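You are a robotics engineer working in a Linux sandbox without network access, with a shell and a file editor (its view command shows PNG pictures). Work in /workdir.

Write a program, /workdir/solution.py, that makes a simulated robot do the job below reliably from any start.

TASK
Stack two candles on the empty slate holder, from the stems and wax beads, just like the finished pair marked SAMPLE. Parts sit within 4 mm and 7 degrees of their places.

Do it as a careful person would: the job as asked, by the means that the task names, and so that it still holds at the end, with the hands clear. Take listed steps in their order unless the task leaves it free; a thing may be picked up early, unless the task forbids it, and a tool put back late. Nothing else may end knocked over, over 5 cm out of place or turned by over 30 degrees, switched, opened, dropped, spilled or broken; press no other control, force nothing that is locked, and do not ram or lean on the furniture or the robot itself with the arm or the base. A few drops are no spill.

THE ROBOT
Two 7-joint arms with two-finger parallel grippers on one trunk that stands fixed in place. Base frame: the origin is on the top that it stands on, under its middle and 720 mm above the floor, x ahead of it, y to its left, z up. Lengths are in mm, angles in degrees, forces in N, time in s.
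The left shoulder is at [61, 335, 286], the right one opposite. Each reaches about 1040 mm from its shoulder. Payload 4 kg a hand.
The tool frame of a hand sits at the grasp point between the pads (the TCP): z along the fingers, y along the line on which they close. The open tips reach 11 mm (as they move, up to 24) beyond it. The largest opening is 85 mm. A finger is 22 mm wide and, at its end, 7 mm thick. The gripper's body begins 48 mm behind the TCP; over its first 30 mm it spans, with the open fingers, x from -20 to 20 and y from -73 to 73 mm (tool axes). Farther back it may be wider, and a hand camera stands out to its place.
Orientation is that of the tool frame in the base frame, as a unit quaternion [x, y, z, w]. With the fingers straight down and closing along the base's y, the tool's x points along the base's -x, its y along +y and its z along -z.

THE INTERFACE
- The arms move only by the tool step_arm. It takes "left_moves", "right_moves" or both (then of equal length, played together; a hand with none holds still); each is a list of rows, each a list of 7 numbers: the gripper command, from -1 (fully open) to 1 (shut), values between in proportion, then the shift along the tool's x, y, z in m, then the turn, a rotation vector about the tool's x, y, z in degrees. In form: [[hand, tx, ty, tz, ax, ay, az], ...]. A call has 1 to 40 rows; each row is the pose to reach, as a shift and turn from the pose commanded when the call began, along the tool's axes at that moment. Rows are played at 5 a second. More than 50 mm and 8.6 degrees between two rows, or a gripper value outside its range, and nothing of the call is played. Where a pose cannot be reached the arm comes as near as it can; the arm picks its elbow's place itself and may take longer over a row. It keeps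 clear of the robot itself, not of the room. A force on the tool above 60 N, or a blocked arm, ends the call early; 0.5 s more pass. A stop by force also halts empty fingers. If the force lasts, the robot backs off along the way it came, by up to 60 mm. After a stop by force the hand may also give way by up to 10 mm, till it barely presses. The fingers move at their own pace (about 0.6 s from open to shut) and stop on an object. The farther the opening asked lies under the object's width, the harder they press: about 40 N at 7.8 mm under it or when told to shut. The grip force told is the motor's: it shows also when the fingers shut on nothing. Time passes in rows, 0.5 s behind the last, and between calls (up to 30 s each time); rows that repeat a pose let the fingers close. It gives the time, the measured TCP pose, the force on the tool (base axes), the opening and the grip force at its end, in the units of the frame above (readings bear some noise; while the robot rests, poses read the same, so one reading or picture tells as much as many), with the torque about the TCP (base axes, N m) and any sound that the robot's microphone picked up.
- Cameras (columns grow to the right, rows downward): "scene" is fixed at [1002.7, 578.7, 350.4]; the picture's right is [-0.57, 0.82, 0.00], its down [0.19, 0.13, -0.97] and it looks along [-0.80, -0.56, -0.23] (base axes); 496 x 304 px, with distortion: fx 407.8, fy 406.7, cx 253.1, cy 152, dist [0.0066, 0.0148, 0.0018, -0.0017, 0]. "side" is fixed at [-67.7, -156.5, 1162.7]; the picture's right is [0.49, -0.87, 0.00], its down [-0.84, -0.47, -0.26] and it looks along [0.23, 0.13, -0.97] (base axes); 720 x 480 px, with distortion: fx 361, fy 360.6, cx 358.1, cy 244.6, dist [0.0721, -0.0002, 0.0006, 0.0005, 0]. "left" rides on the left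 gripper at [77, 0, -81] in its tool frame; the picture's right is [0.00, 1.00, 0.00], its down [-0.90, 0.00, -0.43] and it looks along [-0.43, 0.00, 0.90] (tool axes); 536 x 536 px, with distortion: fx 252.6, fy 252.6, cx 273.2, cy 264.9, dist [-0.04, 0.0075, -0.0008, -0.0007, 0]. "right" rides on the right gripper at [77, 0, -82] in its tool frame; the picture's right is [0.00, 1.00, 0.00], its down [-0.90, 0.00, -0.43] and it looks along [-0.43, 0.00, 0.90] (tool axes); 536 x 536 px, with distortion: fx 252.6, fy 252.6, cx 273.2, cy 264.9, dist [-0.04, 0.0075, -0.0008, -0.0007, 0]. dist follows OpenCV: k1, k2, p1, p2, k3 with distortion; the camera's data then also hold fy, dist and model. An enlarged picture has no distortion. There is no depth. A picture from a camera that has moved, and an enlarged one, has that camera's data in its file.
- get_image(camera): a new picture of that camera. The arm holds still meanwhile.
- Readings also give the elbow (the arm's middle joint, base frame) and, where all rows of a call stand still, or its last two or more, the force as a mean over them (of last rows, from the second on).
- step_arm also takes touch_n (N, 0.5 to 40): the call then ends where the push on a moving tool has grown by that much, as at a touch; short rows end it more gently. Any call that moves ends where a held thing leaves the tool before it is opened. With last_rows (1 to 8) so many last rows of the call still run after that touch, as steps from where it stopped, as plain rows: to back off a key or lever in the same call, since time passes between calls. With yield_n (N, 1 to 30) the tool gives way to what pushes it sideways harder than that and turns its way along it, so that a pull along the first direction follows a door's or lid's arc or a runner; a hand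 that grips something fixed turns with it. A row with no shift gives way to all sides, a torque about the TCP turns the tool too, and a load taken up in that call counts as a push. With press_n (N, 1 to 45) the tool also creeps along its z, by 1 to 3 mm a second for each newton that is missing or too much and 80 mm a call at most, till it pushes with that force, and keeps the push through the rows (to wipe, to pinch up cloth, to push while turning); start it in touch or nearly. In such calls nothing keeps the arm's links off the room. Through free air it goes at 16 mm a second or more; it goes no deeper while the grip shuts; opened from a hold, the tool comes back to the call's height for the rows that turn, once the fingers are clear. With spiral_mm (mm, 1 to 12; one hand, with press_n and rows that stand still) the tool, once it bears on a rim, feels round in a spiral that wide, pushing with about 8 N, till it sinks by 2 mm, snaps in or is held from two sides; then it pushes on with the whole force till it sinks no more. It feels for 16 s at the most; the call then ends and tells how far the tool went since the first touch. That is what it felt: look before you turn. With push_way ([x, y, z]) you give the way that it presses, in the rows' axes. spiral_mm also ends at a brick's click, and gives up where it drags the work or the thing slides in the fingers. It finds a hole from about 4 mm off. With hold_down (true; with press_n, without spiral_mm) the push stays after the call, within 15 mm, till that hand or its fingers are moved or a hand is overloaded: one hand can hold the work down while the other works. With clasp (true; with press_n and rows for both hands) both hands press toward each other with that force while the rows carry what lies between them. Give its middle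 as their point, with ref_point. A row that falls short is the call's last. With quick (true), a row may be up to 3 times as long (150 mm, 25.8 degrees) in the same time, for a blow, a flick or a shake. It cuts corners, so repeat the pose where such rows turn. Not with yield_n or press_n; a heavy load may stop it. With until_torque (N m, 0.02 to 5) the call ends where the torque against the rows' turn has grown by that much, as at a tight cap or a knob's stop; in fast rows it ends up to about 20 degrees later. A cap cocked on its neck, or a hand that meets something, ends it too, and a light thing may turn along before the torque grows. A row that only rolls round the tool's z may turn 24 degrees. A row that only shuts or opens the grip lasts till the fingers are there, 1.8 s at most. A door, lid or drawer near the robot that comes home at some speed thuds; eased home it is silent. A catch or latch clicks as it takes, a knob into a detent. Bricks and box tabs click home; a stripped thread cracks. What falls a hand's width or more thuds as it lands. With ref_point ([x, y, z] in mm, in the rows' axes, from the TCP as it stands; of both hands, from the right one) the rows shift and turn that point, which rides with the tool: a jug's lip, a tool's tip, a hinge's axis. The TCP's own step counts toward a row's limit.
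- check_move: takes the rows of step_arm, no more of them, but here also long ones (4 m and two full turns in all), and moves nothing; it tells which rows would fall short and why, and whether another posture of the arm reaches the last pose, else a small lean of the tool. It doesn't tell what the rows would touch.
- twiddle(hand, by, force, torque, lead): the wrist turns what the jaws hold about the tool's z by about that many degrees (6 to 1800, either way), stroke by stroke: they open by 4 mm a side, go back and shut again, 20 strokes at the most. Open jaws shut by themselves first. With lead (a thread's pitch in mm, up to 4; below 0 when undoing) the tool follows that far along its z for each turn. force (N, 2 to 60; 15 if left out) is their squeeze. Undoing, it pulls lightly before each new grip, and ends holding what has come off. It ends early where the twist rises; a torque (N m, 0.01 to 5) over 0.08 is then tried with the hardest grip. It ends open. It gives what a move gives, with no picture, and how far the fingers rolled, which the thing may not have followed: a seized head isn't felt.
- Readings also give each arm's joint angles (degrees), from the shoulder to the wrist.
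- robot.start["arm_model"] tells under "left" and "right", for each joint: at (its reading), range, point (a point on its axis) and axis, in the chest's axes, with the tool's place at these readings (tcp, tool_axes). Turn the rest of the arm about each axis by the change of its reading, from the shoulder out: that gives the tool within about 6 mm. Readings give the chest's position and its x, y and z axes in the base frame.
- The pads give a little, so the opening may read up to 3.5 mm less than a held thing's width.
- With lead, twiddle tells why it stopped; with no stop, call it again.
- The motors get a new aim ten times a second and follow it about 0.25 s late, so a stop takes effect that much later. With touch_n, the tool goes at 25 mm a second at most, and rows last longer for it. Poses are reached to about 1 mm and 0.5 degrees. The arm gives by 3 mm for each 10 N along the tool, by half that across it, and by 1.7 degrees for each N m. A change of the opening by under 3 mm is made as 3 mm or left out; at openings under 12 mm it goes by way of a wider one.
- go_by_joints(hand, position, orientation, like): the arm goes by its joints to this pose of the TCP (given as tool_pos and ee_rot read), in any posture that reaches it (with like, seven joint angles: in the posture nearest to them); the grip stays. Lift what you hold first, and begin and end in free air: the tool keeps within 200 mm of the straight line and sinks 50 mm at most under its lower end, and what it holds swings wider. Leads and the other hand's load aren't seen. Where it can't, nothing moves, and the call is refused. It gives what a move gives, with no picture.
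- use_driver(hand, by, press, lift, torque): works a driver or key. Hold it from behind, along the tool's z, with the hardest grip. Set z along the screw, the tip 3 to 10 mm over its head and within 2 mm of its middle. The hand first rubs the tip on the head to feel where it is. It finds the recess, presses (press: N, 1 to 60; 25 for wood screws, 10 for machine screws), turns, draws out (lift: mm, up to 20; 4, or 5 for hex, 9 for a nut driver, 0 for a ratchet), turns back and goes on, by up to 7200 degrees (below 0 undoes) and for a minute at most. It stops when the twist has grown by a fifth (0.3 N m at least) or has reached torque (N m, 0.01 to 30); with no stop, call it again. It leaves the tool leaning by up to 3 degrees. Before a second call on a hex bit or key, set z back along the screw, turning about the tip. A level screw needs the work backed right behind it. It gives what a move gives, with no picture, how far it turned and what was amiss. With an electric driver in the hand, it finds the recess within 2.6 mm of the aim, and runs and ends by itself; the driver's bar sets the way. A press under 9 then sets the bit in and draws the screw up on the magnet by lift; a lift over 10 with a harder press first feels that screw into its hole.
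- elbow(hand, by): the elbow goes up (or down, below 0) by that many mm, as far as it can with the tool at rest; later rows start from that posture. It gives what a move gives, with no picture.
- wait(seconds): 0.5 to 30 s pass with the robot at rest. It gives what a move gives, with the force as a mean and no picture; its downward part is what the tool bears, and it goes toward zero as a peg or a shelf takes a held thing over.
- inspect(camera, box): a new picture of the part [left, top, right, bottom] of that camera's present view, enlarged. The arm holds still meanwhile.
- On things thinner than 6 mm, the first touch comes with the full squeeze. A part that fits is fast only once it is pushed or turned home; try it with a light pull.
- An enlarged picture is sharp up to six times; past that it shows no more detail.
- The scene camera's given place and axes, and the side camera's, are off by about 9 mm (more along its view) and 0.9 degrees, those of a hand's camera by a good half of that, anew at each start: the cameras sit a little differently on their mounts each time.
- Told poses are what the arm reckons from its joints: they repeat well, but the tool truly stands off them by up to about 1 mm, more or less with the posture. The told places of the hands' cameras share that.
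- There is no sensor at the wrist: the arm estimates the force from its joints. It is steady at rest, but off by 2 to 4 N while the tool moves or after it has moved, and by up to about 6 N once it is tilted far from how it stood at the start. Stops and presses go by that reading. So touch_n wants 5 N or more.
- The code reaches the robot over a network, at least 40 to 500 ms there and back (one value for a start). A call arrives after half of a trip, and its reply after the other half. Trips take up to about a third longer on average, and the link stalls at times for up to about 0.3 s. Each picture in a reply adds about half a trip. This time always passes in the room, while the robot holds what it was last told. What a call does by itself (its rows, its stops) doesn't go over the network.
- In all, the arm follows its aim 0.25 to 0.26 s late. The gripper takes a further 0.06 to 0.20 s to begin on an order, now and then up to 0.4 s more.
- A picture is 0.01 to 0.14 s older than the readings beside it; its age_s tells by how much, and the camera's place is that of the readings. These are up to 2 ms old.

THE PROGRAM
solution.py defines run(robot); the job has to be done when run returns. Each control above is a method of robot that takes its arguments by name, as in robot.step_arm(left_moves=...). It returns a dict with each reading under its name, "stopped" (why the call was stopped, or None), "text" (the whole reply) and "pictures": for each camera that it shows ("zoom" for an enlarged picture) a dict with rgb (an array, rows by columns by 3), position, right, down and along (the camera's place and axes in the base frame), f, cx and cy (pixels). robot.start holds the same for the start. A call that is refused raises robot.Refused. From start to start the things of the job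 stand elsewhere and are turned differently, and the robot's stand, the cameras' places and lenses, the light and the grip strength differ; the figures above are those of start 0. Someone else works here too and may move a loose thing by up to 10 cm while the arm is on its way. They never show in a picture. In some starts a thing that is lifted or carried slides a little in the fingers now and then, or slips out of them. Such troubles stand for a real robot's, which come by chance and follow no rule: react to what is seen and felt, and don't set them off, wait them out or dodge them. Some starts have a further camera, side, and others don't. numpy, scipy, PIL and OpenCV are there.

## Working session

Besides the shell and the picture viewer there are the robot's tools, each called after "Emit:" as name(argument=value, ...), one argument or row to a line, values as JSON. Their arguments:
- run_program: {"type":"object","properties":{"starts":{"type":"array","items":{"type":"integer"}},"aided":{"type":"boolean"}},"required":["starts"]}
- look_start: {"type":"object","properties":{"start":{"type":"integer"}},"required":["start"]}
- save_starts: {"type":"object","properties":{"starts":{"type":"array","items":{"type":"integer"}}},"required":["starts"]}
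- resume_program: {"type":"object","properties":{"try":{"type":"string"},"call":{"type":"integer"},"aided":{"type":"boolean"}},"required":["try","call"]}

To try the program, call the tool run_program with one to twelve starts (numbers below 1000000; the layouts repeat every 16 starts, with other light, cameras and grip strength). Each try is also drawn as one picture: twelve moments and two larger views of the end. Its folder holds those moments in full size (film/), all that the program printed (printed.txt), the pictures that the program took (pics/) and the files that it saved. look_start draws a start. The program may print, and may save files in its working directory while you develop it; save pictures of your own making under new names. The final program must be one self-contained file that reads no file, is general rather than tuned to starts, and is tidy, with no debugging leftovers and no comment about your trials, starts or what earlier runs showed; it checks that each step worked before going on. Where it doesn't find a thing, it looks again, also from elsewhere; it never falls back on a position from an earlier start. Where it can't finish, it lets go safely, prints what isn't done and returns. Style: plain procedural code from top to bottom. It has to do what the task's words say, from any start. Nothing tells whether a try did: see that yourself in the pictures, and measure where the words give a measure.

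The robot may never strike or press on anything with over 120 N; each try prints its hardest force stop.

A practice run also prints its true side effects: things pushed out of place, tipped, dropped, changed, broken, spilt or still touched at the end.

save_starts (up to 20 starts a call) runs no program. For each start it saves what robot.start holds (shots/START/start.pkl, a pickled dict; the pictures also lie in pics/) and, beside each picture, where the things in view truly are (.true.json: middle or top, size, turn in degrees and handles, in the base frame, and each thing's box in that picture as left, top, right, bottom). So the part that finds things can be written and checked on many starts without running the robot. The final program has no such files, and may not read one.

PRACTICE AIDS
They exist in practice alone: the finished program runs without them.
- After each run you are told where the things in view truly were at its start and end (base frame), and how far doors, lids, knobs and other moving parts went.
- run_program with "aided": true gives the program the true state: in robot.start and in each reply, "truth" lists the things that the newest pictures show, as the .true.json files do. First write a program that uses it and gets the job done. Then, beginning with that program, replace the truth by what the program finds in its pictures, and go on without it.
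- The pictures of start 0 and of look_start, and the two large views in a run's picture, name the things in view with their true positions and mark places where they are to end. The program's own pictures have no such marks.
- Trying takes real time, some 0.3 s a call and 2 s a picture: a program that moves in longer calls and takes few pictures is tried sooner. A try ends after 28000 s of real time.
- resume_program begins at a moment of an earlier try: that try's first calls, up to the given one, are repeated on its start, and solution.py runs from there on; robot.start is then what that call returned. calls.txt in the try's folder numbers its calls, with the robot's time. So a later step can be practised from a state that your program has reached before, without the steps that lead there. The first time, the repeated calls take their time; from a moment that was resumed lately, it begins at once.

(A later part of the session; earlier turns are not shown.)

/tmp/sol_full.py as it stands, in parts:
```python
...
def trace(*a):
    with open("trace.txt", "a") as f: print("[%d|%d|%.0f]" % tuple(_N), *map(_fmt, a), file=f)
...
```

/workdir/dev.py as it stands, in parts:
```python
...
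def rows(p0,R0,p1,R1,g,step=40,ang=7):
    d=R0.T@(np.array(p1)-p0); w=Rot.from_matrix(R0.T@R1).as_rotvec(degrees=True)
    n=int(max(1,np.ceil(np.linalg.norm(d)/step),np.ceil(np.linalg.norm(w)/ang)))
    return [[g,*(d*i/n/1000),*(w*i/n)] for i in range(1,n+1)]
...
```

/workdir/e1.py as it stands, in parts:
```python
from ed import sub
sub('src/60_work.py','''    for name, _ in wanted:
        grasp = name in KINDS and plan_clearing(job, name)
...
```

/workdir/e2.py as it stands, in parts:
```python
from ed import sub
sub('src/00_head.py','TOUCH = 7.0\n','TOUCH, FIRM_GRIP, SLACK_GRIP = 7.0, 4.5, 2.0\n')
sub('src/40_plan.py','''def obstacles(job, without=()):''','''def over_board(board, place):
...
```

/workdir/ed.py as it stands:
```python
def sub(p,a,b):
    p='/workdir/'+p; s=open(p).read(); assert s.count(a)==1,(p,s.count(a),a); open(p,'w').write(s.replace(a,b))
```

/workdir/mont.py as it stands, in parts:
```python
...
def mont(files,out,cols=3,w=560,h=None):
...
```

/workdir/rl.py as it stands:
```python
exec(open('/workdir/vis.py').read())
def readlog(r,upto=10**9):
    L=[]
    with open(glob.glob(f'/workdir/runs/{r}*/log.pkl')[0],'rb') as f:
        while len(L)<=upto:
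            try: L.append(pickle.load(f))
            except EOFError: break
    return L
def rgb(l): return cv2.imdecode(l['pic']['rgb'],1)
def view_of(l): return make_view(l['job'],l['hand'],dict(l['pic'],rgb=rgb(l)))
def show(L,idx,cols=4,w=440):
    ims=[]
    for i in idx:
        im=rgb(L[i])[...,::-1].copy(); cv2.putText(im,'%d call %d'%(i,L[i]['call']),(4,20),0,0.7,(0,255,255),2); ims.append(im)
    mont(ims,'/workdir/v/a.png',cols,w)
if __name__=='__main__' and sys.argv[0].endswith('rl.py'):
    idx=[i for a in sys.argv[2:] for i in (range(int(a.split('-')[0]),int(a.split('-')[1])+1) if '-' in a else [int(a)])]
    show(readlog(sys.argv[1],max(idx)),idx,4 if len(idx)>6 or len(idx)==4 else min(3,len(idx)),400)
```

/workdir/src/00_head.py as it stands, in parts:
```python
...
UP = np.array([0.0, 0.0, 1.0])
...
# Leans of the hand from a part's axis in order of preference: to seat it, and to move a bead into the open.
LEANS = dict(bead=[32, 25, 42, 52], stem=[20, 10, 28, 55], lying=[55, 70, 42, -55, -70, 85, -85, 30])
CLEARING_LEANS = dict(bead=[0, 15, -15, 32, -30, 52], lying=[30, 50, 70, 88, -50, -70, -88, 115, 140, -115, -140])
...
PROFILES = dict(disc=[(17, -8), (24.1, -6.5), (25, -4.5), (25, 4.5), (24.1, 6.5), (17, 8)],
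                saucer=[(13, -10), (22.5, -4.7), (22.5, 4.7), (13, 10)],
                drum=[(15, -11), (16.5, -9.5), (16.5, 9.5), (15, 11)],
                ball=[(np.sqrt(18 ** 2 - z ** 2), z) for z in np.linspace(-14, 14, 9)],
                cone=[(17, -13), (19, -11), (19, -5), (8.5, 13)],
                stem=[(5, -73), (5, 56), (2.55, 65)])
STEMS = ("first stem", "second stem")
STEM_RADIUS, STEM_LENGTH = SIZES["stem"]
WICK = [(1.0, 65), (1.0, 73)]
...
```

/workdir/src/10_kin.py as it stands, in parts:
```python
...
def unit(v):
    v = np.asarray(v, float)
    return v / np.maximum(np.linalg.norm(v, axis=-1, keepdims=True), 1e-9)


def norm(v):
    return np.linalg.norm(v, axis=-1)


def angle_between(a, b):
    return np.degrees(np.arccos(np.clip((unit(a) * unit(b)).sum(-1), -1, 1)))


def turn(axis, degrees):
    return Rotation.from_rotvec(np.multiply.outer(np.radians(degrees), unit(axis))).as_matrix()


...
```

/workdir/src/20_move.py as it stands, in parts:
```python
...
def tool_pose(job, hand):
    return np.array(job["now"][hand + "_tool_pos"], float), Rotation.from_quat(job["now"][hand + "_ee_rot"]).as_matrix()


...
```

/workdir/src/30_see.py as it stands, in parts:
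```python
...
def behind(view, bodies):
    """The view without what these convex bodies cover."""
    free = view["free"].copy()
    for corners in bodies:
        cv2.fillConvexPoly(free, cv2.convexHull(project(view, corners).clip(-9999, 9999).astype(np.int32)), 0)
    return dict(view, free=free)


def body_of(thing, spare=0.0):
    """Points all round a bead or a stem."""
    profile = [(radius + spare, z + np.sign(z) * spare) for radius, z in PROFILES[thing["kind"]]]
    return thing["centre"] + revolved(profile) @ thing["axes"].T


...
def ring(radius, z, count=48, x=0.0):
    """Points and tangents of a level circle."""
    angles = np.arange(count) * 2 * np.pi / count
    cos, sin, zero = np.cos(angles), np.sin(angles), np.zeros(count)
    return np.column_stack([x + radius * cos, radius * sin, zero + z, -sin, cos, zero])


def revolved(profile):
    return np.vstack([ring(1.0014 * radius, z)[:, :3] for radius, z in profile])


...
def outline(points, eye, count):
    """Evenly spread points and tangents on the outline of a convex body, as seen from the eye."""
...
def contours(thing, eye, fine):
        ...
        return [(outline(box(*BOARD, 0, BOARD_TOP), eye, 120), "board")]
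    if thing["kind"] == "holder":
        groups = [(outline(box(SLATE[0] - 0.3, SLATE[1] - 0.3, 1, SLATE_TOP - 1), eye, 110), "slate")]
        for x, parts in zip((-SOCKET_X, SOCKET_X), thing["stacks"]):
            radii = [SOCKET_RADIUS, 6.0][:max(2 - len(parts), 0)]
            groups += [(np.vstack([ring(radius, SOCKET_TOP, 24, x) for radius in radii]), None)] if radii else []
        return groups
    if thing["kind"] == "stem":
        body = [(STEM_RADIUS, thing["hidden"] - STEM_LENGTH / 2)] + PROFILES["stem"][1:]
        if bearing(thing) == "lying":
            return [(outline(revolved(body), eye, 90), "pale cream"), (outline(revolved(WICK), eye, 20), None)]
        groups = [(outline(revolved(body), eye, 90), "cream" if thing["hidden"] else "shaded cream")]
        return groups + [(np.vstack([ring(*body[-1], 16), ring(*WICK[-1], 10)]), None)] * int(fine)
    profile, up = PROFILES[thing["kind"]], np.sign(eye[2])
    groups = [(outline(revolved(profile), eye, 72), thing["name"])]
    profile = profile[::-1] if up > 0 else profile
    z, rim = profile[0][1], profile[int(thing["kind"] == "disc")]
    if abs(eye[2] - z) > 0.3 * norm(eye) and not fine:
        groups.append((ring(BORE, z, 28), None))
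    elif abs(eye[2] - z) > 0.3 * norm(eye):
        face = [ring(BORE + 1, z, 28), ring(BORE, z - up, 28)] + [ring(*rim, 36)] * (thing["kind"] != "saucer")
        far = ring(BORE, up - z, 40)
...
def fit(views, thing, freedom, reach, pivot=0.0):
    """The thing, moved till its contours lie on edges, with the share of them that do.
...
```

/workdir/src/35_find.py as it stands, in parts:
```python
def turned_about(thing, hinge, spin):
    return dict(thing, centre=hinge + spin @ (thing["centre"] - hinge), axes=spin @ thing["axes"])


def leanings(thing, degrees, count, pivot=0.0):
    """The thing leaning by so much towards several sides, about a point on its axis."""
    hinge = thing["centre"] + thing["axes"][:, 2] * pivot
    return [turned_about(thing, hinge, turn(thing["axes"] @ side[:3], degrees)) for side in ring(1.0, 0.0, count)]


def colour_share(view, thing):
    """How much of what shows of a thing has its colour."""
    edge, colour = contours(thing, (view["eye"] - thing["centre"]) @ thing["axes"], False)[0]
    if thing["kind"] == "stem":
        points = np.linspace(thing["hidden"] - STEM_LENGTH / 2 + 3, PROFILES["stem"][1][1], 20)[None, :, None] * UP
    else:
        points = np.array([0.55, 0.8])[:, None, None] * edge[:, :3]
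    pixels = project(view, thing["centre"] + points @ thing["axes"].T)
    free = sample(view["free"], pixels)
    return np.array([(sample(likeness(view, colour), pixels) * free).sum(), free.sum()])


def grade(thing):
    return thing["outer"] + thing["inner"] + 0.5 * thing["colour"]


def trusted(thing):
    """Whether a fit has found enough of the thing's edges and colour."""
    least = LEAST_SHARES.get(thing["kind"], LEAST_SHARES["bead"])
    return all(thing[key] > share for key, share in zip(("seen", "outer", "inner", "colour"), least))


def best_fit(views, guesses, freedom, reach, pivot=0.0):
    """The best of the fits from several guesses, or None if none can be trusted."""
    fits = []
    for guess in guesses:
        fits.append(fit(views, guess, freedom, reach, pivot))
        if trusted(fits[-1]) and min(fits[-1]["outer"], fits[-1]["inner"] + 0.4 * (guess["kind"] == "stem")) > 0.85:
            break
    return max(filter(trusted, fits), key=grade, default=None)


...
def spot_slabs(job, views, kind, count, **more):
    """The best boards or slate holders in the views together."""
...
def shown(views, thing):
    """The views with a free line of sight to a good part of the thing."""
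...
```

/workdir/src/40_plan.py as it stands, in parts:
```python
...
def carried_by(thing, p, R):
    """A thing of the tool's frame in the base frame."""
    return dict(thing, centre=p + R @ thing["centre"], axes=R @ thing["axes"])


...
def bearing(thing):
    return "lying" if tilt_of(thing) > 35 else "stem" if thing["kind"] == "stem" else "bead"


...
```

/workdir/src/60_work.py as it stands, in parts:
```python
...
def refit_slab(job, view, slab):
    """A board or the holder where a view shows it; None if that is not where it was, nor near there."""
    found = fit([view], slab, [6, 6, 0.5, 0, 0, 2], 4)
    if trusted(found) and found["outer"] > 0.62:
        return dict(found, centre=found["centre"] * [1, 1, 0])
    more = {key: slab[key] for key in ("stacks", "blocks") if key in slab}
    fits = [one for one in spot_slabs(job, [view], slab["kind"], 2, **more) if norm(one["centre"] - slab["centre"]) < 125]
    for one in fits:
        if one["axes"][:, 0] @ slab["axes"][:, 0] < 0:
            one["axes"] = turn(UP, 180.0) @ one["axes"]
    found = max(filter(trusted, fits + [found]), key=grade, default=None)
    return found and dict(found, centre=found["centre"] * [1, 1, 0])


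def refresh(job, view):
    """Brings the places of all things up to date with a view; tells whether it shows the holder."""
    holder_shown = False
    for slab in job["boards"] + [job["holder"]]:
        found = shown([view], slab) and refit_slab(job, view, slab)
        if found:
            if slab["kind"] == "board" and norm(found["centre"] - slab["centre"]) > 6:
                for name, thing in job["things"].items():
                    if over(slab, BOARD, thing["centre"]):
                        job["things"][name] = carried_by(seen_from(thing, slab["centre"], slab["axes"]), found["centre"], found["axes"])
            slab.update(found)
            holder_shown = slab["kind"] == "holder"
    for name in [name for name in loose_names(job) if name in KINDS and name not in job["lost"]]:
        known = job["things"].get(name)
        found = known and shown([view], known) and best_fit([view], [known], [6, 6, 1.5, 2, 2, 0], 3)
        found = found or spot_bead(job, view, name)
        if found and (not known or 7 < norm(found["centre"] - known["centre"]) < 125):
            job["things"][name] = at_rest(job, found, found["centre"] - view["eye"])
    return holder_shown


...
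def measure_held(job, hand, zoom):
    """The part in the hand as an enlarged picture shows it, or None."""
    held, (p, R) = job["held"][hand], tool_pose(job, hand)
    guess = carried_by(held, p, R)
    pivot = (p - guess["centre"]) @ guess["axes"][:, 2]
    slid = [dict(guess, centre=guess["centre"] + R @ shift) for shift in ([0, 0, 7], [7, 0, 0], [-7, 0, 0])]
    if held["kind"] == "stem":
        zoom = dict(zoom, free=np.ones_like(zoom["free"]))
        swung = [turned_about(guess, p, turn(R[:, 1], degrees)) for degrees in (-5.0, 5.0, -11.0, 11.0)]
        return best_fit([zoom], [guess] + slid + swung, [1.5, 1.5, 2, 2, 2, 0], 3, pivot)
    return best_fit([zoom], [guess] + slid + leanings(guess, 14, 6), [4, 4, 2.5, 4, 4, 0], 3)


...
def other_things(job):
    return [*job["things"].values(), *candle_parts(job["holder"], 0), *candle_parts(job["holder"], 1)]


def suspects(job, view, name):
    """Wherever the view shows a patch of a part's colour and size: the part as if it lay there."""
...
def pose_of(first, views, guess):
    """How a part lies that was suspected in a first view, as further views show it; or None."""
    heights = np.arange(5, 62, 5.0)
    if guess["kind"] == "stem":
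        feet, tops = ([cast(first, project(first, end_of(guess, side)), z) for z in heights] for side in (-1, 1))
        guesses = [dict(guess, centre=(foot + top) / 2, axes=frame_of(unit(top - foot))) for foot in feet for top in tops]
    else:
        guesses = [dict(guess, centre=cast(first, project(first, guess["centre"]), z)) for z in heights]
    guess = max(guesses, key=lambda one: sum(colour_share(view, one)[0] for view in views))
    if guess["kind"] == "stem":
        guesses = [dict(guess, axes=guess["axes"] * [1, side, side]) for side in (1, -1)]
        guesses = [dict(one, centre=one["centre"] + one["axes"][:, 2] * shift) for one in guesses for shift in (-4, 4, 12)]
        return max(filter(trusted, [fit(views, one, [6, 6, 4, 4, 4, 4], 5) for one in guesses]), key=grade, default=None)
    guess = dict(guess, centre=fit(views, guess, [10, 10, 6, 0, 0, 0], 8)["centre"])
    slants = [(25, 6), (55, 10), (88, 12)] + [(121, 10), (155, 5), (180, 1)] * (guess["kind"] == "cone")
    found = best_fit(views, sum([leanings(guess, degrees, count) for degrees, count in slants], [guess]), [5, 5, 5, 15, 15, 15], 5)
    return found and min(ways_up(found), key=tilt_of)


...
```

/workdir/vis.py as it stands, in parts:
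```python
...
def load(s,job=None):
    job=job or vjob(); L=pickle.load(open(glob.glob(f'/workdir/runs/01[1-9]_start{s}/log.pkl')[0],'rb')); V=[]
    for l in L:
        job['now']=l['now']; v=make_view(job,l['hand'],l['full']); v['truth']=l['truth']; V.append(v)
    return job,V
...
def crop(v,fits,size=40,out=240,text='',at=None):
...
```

```bash
cd /workdir && grep -n "def best_fit\|PROFILES\[\"stem\"\]\|def colour_share" src/*.py && python - <<'E'
from ed import sub
sub('src/00_head.py','stem=[(5, -73), (5, 56), (2.55, 65)])','stem=[(4.1, -73), (5, -72), (5, 56), (2.55, 65)])')
sub('src/30_see.py','''        body = [(STEM_RADIUS, thing["hidden"] - STEM_LENGTH / 2)] + PROFILES["stem"][1:]
        if bearing(thing) == "lying":
            return [(outline(revolved(body), eye, 90), "pale cream"), (outline(revolved(WICK), eye, 20), None)]
        groups = [(outline(revolved(body), eye, 90), "cream" if thing["hidden"] else "shaded cream")]
        return groups + [(np.vstack([ring(*body[-1], 16), ring(*WICK[-1], 10)]), None)] * int(fine)
''','''        body = [(radius, max(z, thing["hidden"] - STEM_LENGTH / 2)) for radius, z in PROFILES["stem"]]
        sides, tip = outline(revolved(body), eye, 90), np.vstack([ring(*body[-1], 16), ring(*WICK[-1], 10)])
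        if thing["hidden"]:
            return [(sides, "cream")] + [(tip, None)] * int(fine)
        if bearing(thing) == "lying":
            return [(sides, "pale cream"), (outline(revolved(WICK), eye, 20), None)]
        foot = outline(revolved(body[:3]), eye, 240)
        return [(sides, "shaded cream"), (np.vstack([tip, foot[foot[:, 2] < body[1][1] + 0.1][::2]]), None)]
''')
sub('src/35_find.py','PROFILES["stem"][1][1], 20','PROFILES["stem"][2][1], 20')
sub('src/35_find.py','''fits[-1]["inner"] + 0.4 * (guess["kind"] == "stem")) > 0.85''','''fits[-1]["inner"] + 0.4 * bool(guess.get("hidden"))) > 0.85''')
sub('src/60_work.py','''    pivot = (p - guess["centre"]) @ guess["axes"][:, 2]
    slid = [dict(guess, centre=guess["centre"] + R @ shift) for shift in ([0, 0, 7], [7, 0, 0], [-7, 0, 0])]
    if held["kind"] == "stem":
        zoom = dict(zoom, free=np.ones_like(zoom["free"]))
        swung = [turned_about(guess, p, turn(R[:, 1], degrees)) for degrees in (-5.0, 5.0, -11.0, 11.0)]
        return best_fit([zoom], [guess] + slid + swung, [1.5, 1.5, 2, 2, 2, 0], 3, pivot)
    return best_fit([zoom], [guess] + slid + leanings(guess, 14, 6), [4, 4, 2.5, 4, 4, 0], 3)
''','''    if held["kind"] != "stem":
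        slid = [dict(guess, centre=guess["centre"] + R @ shift) for shift in ([0, 0, 7], [7, 0, 0], [-7, 0, 0])]
        return best_fit([zoom], [guess] + slid + leanings(guess, 14, 6), [4, 4, 2.5, 4, 4, 0], 3)
    pinch, zoom = p + R[:, 2] * 15, dict(zoom, free=np.ones_like(zoom["free"]))
    swung = [turned_about(guess, pinch, turn(R[:, 1], degrees)) for degrees in (0.0, -4.0, 4.0, -9.0, 9.0, -15.0, 15.0)]
    guesses = [dict(one, centre=one["centre"] + one["axes"][:, 2] * slide + R[:, 1] * aside)
               for slide in (0, -4, 4, -8, -13) for aside in (0, -1.2, 1.2) for one in swung]
    fits = [fit([zoom], one, [1.5, 1.5, 2, 2, 2, 0], 3, (pinch - guess["centre"]) @ guess["axes"][:, 2]) for one in guesses]
    return max((one for one in fits if trusted(one) and one["inner"] > 0.6),
               key=lambda one: grade(one) - norm(one["centre"] - guess["centre"]) / 40, default=None)
''')
E
python t10.py | sed 's/np.float64//g; s/array//g'
```

```text
src/30_see.py:140:        body = [(STEM_RADIUS, thing["hidden"] - STEM_LENGTH / 2)] + PROFILES["stem"][1:]
src/35_find.py:13:def colour_share(view, thing):
src/35_find.py:17:        points = np.linspace(thing["hidden"] - STEM_LENGTH / 2 + 3, PROFILES["stem"][1][1], 20)[None, :, None] * UP
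src/35_find.py:35:def best_fit(views, guesses, freedom, reach, pivot=0.0):
0 018_start0 14 lean 20 prior [-1.3 -0.  -0. ] t 0 | (([-1.6,  1. , -0.3]), (0.4), '1.00/0.82/0.95/1.00') 1.8s
1 018_start0 23 lean 20 prior [-0.6  0.1 -0.2] t 0 | (([-0.9,  1.3,  0.5]), (0.3), '1.00/0.73/0.89/1.00') 1.8s
2 018_start1 15 lean 20 prior [0.2 0.5 0.7] t 0 | (([0.4, 0.9, 0.6]), (0.3), '1.00/0.73/0.95/1.00') 1.8s
3 018_start1 20 lean 20 prior [ 1.  -0.2 -0.5] t 0 | (([ 1. ,  0.5, -0.7]), (0.1), '1.00/0.80/0.95/1.00') 1.8s
4 018_start2 14 lean 20 prior [1.6 0.5 0.8] t 4 | (([-4.8,  1.3,  6.5]), (3.3), '1.00/0.53/0.76/1.00') 1.7s
5 018_start2 21 lean 20 prior [ 0.5 -0.2 -0.4] t 0 | (([0.6, 0.4, 0.4]), (0.4), '1.00/0.82/0.95/1.00') 1.7s
6 018_start3 14 lean 20 prior [-0.   0.2  0.4] t 1 | (([-0.5,  0.8,  1.6]), (0.8), '1.00/0.90/0.97/1.00') 1.8s
7 018_start3 19 lean 20 prior [ 1.2 -0.1 -1.3] t 1 | (([ 0.2, -0. , -0.5]), (0.9), '1.00/0.82/0.95/1.00') 1.8s
8 018_start5 14 lean 20 prior [ 0.8 -0.2 -1. ] t 0 | (([-0.7,  0.5,  0.2]), (0.2), '1.00/0.90/0.97/1.00') 1.8s
9 018_start6 14 lean 20 prior [-0.3  0.1 -0.4] t 0 | (([ 0.4,  0.9, -0.6]), (0.4), '1.00/0.80/1.00/1.00') 1.8s
10 018_start6 19 lean 20 prior [-0.2 -0.4  0.2] t 0 | (([-0.7,  0.6,  1.3]), (0.5), '1.00/0.77/1.00/1.00') 1.8s
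11 026_start10 23 lean 55 prior [-0.2 -0.2 -0.2] t 1 | (([-0.8,  0.8, -0.5]), (1.0), '1.00/0.84/0.94/0.89') 1.9s
12 026_start10 26 lean 56 prior [-0.9  1.  -0.7] t 0 | (([-0.6,  0.5, -0.5]), (0.6), '1.00/0.84/0.97/0.96') 2.2s
13 026_start10 42 lean 55 prior [ 7.3  1.5 -6.8] t 178 | (([-2.5,  0.3, -0.1]), (1.4), '1.00/0.71/0.62/0.87') 2.0s
14 026_start11 23 lean 55 prior [-0.  -0.2  0.7] t 0 | (([-0.5,  0.1, -0.3]), (0.3), '1.00/0.83/0.97/1.00') 1.9s
15 026_start11 26 lean 55 prior [-2.1  1.   1.2] t 0 | (([-1.6,  0.8,  0.3]), (0.2), '1.00/0.88/0.97/1.00') 1.9s
16 026_start11 40 lean 55 prior [-0.6  0.7  0.3] t 0 | (([-0.8,  2.2,  1.1]), (0.2), '1.00/0.78/1.00/0.88') 1.9s
17 026_start11 43 lean 55 prior [-1.4  1.1  1.1] t 1 | (([-1.1,  0.6,  1. ]), (0.3), '1.00/0.77/0.97/1.00') 2.0s
18 026_start12 30 lean 70 prior [-0.4 -0.5  0.8] t 1 | (([-1.2, -0.3,  0.8]), (1.1), '1.00/0.80/0.97/1.00') 1.9s
19 026_start12 33 lean 70 prior [-1.  -0.1  0.3] t 1 | (([-1.3,  0.1, -0.9]), (0.8), '1.00/0.86/0.97/0.99') 1.9s
20 026_start12 54 lean 55 prior [-1.1 -0.3  0.3] t 0 | (([-1.8,  0. ,  0.6]), (0.0), '1.00/0.83/0.95/1.00') 2.1s
21 026_start12 57 lean 55 prior [-1.3 -0.6 -0.2] t 1 | (([-1.4, -0.2,  0.4]), (1.2), '1.00/0.82/0.95/1.00') 2.1s
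22 026_start12 63 lean 54 prior [-1.9  0.1  1.3] t 0 | (([-2.1,  0.4,  1.5]), (0.3), '1.00/0.80/0.92/0.99') 2.3s
23 026_start12 78 lean 55 prior [-0.9 -0.5  0.8] t 0 | (([-0.5,  0.2,  0.1]), (0.4), '1.00/0.82/0.97/1.00') 2.5s
24 026_start12 81 lean 55 prior [-1.1  0.3 -0.3] t 1 | (([-0.9,  0.1, -0.6]), (0.7), '1.00/0.83/0.92/0.96') 2.7s
25 026_start12 102 lean 70 prior [-2.  -0.7 -1.6] t 2 | (([-1.7, -0.1,  1.2]), (2.0), '1.00/0.82/0.94/0.97') 1.9s
26 026_start12 105 lean 70 prior [-1.7 -0.2 -1.6] t 2 | (([-0.5,  0.3, -0.8]), (2.7), '1.00/0.80/0.94/0.92') 1.9s
27 026_start12 135 lean 70 prior [-0.7  0.   0.3] t 1 | (([-1.4,  0.5,  0.6]), (0.7), '1.00/0.79/0.97/1.00') 2.4s
28 026_start12 138 lean 70 prior [-1.2  0.1  0.4] t 1 | (([-0.9,  0.7, -0.2]), (0.6), '1.00/0.74/0.97/0.92') 2.2s
29 026_start12 159 lean 70 prior [-1.1 -0.6 -0.1] t 0 | (([-1.7,  0.4,  0.1]), (0.5), '1.00/0.72/0.97/0.98') 1.9s
30 026_start12 162 lean 70 prior [-0.4 -0.7  0.3] t 1 | (([-0.5, -0.2,  0. ]), (0.4), '1.00/0.79/0.97/0.92') 2.0s
31 026_start12 183 lean 55 prior [-0.7 -0.6 -0.1] t 0 | (([-1.9, -0.1,  0.1]), (0.4), '1.00/0.78/0.97/1.00') 2.0s
32 026_start13 23 lean 42 prior [-0.6  1.1 -0.3] t 1 | (([ 0.6,  1. , -1.2]), (1.6), '1.00/0.98/0.74/0.82') 2.3s
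33 026_start13 29 lean 34 prior [6.7 2.8 3.6] t 1 | (([-0.1,  0.6, -0.8]), (1.5), '1.00/1.00/0.72/0.86') 2.7s
34 026_start13 31 lean 45 prior [-1.8  1.4 -1.3] t 1 | (([ 0.6,  1. , -0.7]), (1.3), '1.00/0.99/0.60/0.85') 2.7s
35 026_start13 35 lean 46 prior [-2.9  1.6 -2.3] t 3 | (([-6.7,  0.3,  4.8]), (3.4), '1.00/0.52/0.68/0.84') 2.6s
36 026_start13 55 lean 70 prior [-0.2  0.2 -0.2] t 1 | (([-1.4,  1.4,  1.7]), (0.7), '1.00/0.63/0.97/1.00') 2.0s
37 026_start13 58 lean 70 prior [-2.5  1.5 -1.3] t 3 | (([-2. ,  1.1,  0.9]), (3.2), '1.00/0.74/0.91/0.85') 2.0s
38 026_start13 79 lean 70 prior [-0.2  0.1 -0.7] t 0 | (([-1.4,  1.1,  1.3]), (0.9), '1.00/0.62/0.97/1.00') 1.9s
39 026_start13 82 lean 71 prior [-2.3  0.8 -0.8] t 4 | (([-2.6,  0.1,  2.5]), (3.0), '1.00/0.78/0.91/0.86') 1.9s
40 026_start13 100 lean 70 prior [-0.1 -0.  -0.2] t 1 | (([-0.5,  0.1,  0. ]), (1.2), '1.00/0.73/0.91/0.85') 2.0s
41 026_start13 103 lean 72 prior [ 5.3  0.6 -3.1] t 2 | (([ 0.3,  0.3, -1. ]), (2.2), '1.00/0.76/0.94/0.86') 1.9s
```

```bash
cd /workdir && cp src/30_see.py /tmp/30_see.bak && python - <<'E'
from ed import sub
sub('src/30_see.py','''        sides, tip = outline(revolved(body), eye, 90), np.vstack([ring(*body[-1], 16), ring(*WICK[-1], 10)])
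        if thing["hidden"]:
            return [(sides, "cream")] + [(tip, None)] * int(fine)
        if bearing(thing) == "lying":
            return [(sides, "pale cream"), (outline(revolved(WICK), eye, 20), None)]
        foot = outline(revolved(body[:3]), eye, 240)
        return [(sides, "shaded cream"), (np.vstack([tip, foot[foot[:, 2] < body[1][1] + 0.1][::2]]), None)]
''','''        sides, tip = outline(revolved(body), eye, 90), np.vstack([ring(*body[-1], 16), ring(*WICK[-1], 10)])
        if thing["hidden"]:
            return [(sides, "cream")] + [(tip, None)] * int(fine)
        lying, foot = bearing(thing) == "lying", outline(revolved(body[:3]), eye, 120)
        tip = outline(revolved(WICK), eye, 24) if lying or eye[2] < STEM_LENGTH / 2 + 10 else tip
        ends = np.vstack([tip, foot[foot[:, 2] < body[1][1] + 0.1]])
        return [(sides, "pale cream" if lying else "shaded cream"), (ends, None)]
''')
sub('src/60_work.py','one["inner"] > 0.6)','one["inner"] > 0.78)')
sub('src/00_head.py','lying=[55, 70, 42, -55, -70, 85, -85, 30]','lying=[55, 70, 49, -55, -70, 85, -85, 30]')
sub('src/60_work.py','''for shift in (-4, 4, 12)]''','''for shift in (-8, -4, 0, 4, 8, 12, 16)]''')
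E
cat > t12.py <<'E'
exec(open('rl.py').read().split("if __name__")[0])
import re
for d in sorted(glob.glob('runs/02[56]*')):
    r=os.path.basename(d); n=0
    lines=[l for l in open(d+'/trace.txt') if '! examined' in l and 't90.0' in l.split('>')[0] and l.count('<')==2]
    if not lines: continue
    idx=[int(l.split('|')[1]) for l in lines][:9]; L=readlog(r,max(idx)+3)
    for k in idx:
        if not all(L[k-m]['name']=='inspect' for m in (1,3,5)): print(r,k,'skip'); continue
        job=L[k-1]['job']; first=view_of(L[k-7]); G=suspects(job,first,'first stem'); T=[t for t in L[k-2]['truth'] if 'stem' in t['name'] and t['tilt']>60]
        if not G or not T: print(r,k,'none'); continue
        t=T[0]; guess=min(G,key=lambda g:norm(g['centre']-t['centre'])); views=[]
        for i in (k-5,k-3,k-1):
            z=view_of(L[i]); nearer=[o for o in other_things(job) if norm(o['centre']-z['eye'])<norm(guess['centre']-z['eye'])]
            views.append(behind(dict(z,slack=1.0),[body_of(o) for o in nearer]))
        _fit=fit; F=[]
        def fit(*a,**kw):
            f=_fit(*a,**kw); F.append(f); return f
        f=pose_of(first,views,guess); fit=_fit
        o=max((x for x in F if x['axes'][:,2]@f['axes'][:,2]<0),key=grade)
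        s=lambda f:'%s %s'%(np.round(f['centre']-t['centre'],1),'/'.join('%.2f'%f[k] for k in ('seen','outer','inner','colour')))
        m=''
        if L[k+1]['name']=='inspect':
            g=best_fit([view_of(L[k]),view_of(L[k+1])],[f],[4,4,0.5,1.5,1.5,3],3); m=g and s(g)
        print(r,k,s(f),'| other way',s(o),'| pick',m)
E
python t12.py; python t10.py | sed 's/np.float64//g; s/array//g' | cut -d'|' -f2 | awk '{printf "%s; ", $0} NR%3==0{print ""}'
```

```text
026_start10 20 [-0.1 -0.2 -0.4] 0.96/0.96/0.94/1.00 | other way [-2.2 -0.9 -0.9] 0.94/0.92/0.33/1.00 | pick [-0.8 -0.8 -0.3] 1.00/0.91/0.90/0.86
026_start10 39 [ 0.4  0.2 -0.4] 0.95/0.96/0.87/1.00 | other way [-6.9  5.6  1.1] 0.96/0.66/0.33/1.00 | pick [ 1.4 -0.5 -0.3] 1.00/0.88/0.64/0.96
026_start11 20 [ 0.5  0.5 -0.9] 0.94/0.96/0.84/0.99 | other way [ 1.3 -9.8 -1. ] 0.93/0.88/0.20/0.99 | pick [ 0.6 -1.2 -0.5] 1.00/0.90/0.87/1.00
026_start11 37 [-0.1  0.5  0. ] 0.93/0.95/0.73/1.00 | other way [-0.3  2.7 -0. ] 0.91/0.85/0.20/0.98 | pick [-0.9  0.9  0.3] 1.00/0.94/0.89/1.00
026_start12 27 [ 0.6 -0.7 -0.5] 1.00/0.98/0.92/1.00 | other way [8.1 2.7 3. ] 1.00/0.89/0.19/1.00 | pick [ 0.5  2.  -0.3] 1.00/0.95/0.92/1.00
026_start12 51 [0.9 0.7 0.1] 1.00/0.98/0.97/1.00 | other way [12.1  8.6  0.2] 1.00/0.92/0.16/1.00 | pick [1.5 2.8 0.4] 1.00/0.94/0.89/1.00
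026_start12 75 [ 0.8  0.7 -0.1] 1.00/0.99/0.95/1.00 | other way [ 7.8  5.5 -0.1] 1.00/0.90/0.16/1.00 | pick [1.  2.8 0.1] 1.00/0.95/0.97/1.00
026_start12 99 [ 1.3  0.3 -0.1] 1.00/0.99/0.97/1.00 | other way [12.7  8.3  0.1] 1.00/0.92/0.16/1.00 | pick [ 1.5  2.5 -0.1] 1.00/0.94/0.85/1.00
026_start12 123 [ 1.4  0.5 -0.1] 1.00/0.98/0.94/1.00 | other way [13.4  8.6  1.4] 1.00/0.90/0.17/1.00 | pick [1.3 2.7 0.2] 1.00/0.94/0.87/1.00
026_start12 132 [ 1.1 -0.2 -0.7] 0.98/0.98/0.94/1.00 | other way [ 7.3 10.7 -2.4] 0.99/0.93/0.13/1.00 | pick [ 0.9  3.1 -0.7] 1.00/0.89/0.87/1.00
026_start12 156 [ 0.6  1.  -0.3] 1.00/0.97/0.94/1.00 | other way [ 6.6 11.7 -2.6] 1.00/0.91/0.14/1.00 | pick [ 0.2  3.4 -0.3] 1.00/0.96/0.90/1.00
026_start12 180 [ 0.5  0.6 -0.5] 1.00/0.97/0.94/1.00 | other way [ 7. 12. -2.] 1.00/0.93/0.14/1.00 | pick [ 0.2  3.  -0.1] 1.00/0.93/0.89/1.00
 (([-1.6,  1. , -0.3]), (0.4), '1.00/0.82/0.95/1.00') 2.2s;  (([-0.9,  1.3,  0.5]), (0.3), '1.00/0.73/0.89/1.00') 2.2s;  (([0.4, 0.9, 0.6]), (0.3), '1.00/0.73/0.95/1.00') 2.2s; 
 (([ 1. ,  0.5, -0.7]), (0.1), '1.00/0.80/0.95/1.00') 2.2s;  (([-6.5,  1.2,  8.4]), (3.0), '1.00/0.58/0.79/1.00') 2.2s;  (([0.6, 0.4, 0.4]), (0.4), '1.00/0.82/0.95/1.00') 2.2s; 
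 (([-0.5,  0.8,  1.6]), (0.8), '1.00/0.90/0.97/1.00') 2.4s;  (([ 0.2, -0. , -0.5]), (0.9), '1.00/0.82/0.95/1.00') 2.3s;  (([-0.7,  0.5,  0.2]), (0.2), '1.00/0.90/0.97/1.00') 2.1s; 
 (([ 0.4,  0.9, -0.6]), (0.4), '1.00/0.80/1.00/1.00') 2.0s;  (([-0.7,  0.6,  1.3]), (0.5), '1.00/0.77/1.00/1.00') 2.1s;  (([-0.8,  0.8, -0.5]), (1.0), '1.00/0.84/0.94/0.89') 2.2s; 
 (([-0.6,  0.5, -0.5]), (0.6), '1.00/0.84/0.97/0.96') 2.0s;  None 2.0s;  (([-0.5,  0.1, -0.3]), (0.3), '1.00/0.83/0.97/1.00') 1.9s; 
 (([-1.8,  0.8,  0.6]), (0.1), '1.00/0.88/0.97/1.00') 2.0s;  (([-0.8,  2.2,  1.2]), (0.2), '1.00/0.79/1.00/0.88') 2.2s;  (([-1.5,  0.6,  1.5]), (0.2), '1.00/0.77/0.97/1.00') 2.3s; 
 (([-1.2, -0.3,  0.8]), (1.1), '1.00/0.80/0.97/1.00') 2.0s;  (([-1.3,  0.1, -0.9]), (0.8), '1.00/0.84/0.97/0.99') 1.9s;  (([-1.2,  0. , -0.2]), (0.1), '1.00/0.83/0.95/1.00') 2.3s; 
 (([-1.4, -0.2,  0.4]), (1.2), '1.00/0.82/0.95/1.00') 2.4s;  (([-1.9,  0.3,  1.3]), (0.3), '1.00/0.80/0.92/0.99') 2.3s;  (([-0.5,  0.2,  0.1]), (0.4), '1.00/0.83/0.95/1.00') 1.9s; 
 (([-0.8,  0.1, -0.6]), (0.7), '1.00/0.83/0.95/0.96') 1.9s;  (([-1.7, -0.1,  1.2]), (2.0), '1.00/0.82/0.94/0.97') 1.9s;  (([-1. ,  0.3, -0. ]), (2.5), '1.00/0.81/0.94/0.92') 1.8s; 
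 (([-1.2,  0.5,  0.3]), (0.6), '1.00/0.80/0.97/1.00') 2.3s;  (([-0.9,  0.7, -0.2]), (0.6), '1.00/0.74/0.97/0.92') 2.3s;  (([-1.8,  0.4,  0.1]), (0.5), '1.00/0.72/0.97/0.98') 1.9s; 
 (([-0.5, -0.2,  0. ]), (0.4), '1.00/0.79/0.97/0.92') 1.8s;  (([-1.9, -0.1,  0.1]), (0.4), '1.00/0.78/0.97/1.00') 1.9s;  None 2.2s; 
 None 2.4s;  None 2.6s;  None 2.6s; 
 (([-1.4,  1.4,  1.7]), (0.7), '1.00/0.63/0.97/1.00') 2.1s;  (([-2.9,  1. ,  2. ]), (3.0), '1.00/0.77/0.91/0.85') 2.1s;  (([-1.4,  1.1,  1.3]), (0.9), '1.00/0.62/0.97/1.00') 2.0s; 
 (([-1.5,  0.2,  1.2]), (3.4), '1.00/0.76/0.91/0.86') 2.1s;  (([-0.4,  0.1, -0. ]), (1.1), '1.00/0.74/0.91/0.85') 1.9s;  (([ 0.1,  0.3, -0.5]), (2.1), '1.00/0.76/0.94/0.86') 1.8s; Traceback (most recent call last):
  File "/workdir/t12.py", line 20, in <module>
    o=max((x for x in F if x['axes'][:,2]@f['axes'][:,2]<0),key=grade)
  File "/workdir/t12.py", line 20, in <genexpr>
    o=max((x for x in F if x['axes'][:,2]@f['axes'][:,2]<0),key=grade)
                                          ~^^^^^^^^
TypeError: 'NoneType' object is not subscriptable
```

```bash
cd /workdir && python - <<'E'
from ed import sub
sub('src/60_work.py','''    found = fit([view], slab, [6, 6, 0.5, 0, 0, 2], 4)
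    if trusted(found) and found["outer"] > 0.62:
        return dict(found, centre=found["centre"] * [1, 1, 0])
    more = {key: slab[key] for key in ("stacks", "blocks") if key in slab}
    fits = [one for one in spot_slabs(job, [view], slab["kind"], 2, **more) if norm(one["centre"] - slab["centre"]) < 125]
    for one in fits:
        if one["axes"][:, 0] @ slab["axes"][:, 0] < 0:
            one["axes"] = turn(UP, 180.0) @ one["axes"]
    found = max(filter(trusted, fits + [found]), key=grade, default=None)
    return found and dict(found, centre=found["centre"] * [1, 1, 0])
''','''    fits = [fit([view], slab, [6, 6, 0.5, 0, 0, 2], 4)]
    if not (trusted(fits[0]) and fits[0]["outer"] > 0.82 and fits[0]["inner"] > 0.7):
        more = {key: slab[key] for key in ("stacks", "blocks") if key in slab}
        for one in spot_slabs(job, [view], slab["kind"], 2, **more):
            if norm(one["centre"] - slab["centre"]) < 125 and (grade(one) > grade(fits[0]) + 0.15 or not trusted(fits[0])):
                fits.append(dict(one, axes=turn(UP, 180.0 * (one["axes"][:, 0] @ slab["axes"][:, 0] < 0)) @ one["axes"]))
    found = max(filter(trusted, fits), key=grade, default=None)
    return found and dict(found, centre=found["centre"] * [1, 1, 0])


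def well_seen(view, thing):
    """Whether a view is near and steep enough to tell where a thing is."""
    way = view["eye"] - thing["centre"]
    return norm(way) < 560 and angle_between(way, UP) < 60 and bool(shown([view], thing))
''')
sub('src/60_work.py','found = shown([view], slab) and refit_slab(job, view, slab)','found = well_seen(view, slab) and refit_slab(job, view, slab)')
sub('src/60_work.py','''        if found and (not known or 7 < norm''','''        if found and well_seen(view, found) and (not known or 7 < norm''')
E
cat > t13.py <<'E'
exec(open('rl.py').read().split("if __name__")[0])
S=pickle.load(open('slabs.pkl','rb')); rows=[]; rng=np.random.default_rng(0)
for r,i,l in S[int(sys.argv[1])::2]:
    T=[t for t in l['truth'] if 'holder' in t['name']]; j=l['job']; h=j['holder']
    if not T: continue
    v=view_of(l); t=np.append(T[0]['centre'][:2],0); held=j['held'][l['hand']]
    if held: v=behind(v,[body_of(carried_by(held,*tool_pose(j,l['hand'])),2)])
    g=dict(h,centre=t)
    if not well_seen(v,g): continue
    row=[]; t0=time.process_time()
    for d in (np.zeros(3),g['axes'][:,0]*12*rng.choice([-1,1]),g['axes'][:,0]*45*rng.choice([-1,1]),unit(rng.normal(size=3)*[1,1,0])*70):
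        f=refit_slab(j,v,dict(g,centre=t+d)); row.append(norm((f['centre']-t)[:2]) if f else -1)
    rows.append(row)
    if row[0]>3.2: print(r,i,np.round(row,1),sum(map(len,h['stacks'])))
R=np.array(rows); print(len(R))
for k in range(4): print('none %.2f ok %.2f wrong %.2f'%((R[:,k]<0).mean(),((R[:,k]>=0)&(R[:,k]<4)).mean(),(R[:,k]>=4).mean()))
E
(time python t13.py 0) & python t13.py 1 > /tmp/o1; wait; cat /tmp/o1
```

```text
018_start1 32 [87.  87.  47.2 -1. ] 4
018_start6 31 [4.7 4.7 4.7 4.7] 4
026_start11 83 [ 4.3 11.8 11.8 11.8] 9
180
none 0.08 ok 0.91 wrong 0.02
none 0.13 ok 0.73 wrong 0.14
none 0.16 ok 0.72 wrong 0.13
none 0.21 ok 0.73 wrong 0.06
018_start1 11 [54.5 54.5 45.1 54.5] 0
018_start1 59 [5.  9.5 9.5 9.5] 9
018_start3 26 [86.2 86.2 86.2 -1. ] 3
026_start11 102 [5.1 5.1 5.1 5.1] 11
169
none 0.05 ok 0.93 wrong 0.02
none 0.10 ok 0.76 wrong 0.14
none 0.11 ok 0.78 wrong 0.11
none 0.18 ok 0.78 wrong 0.05
real	5m17.419s
user	5m13.473s
sys	0m0.588s
```

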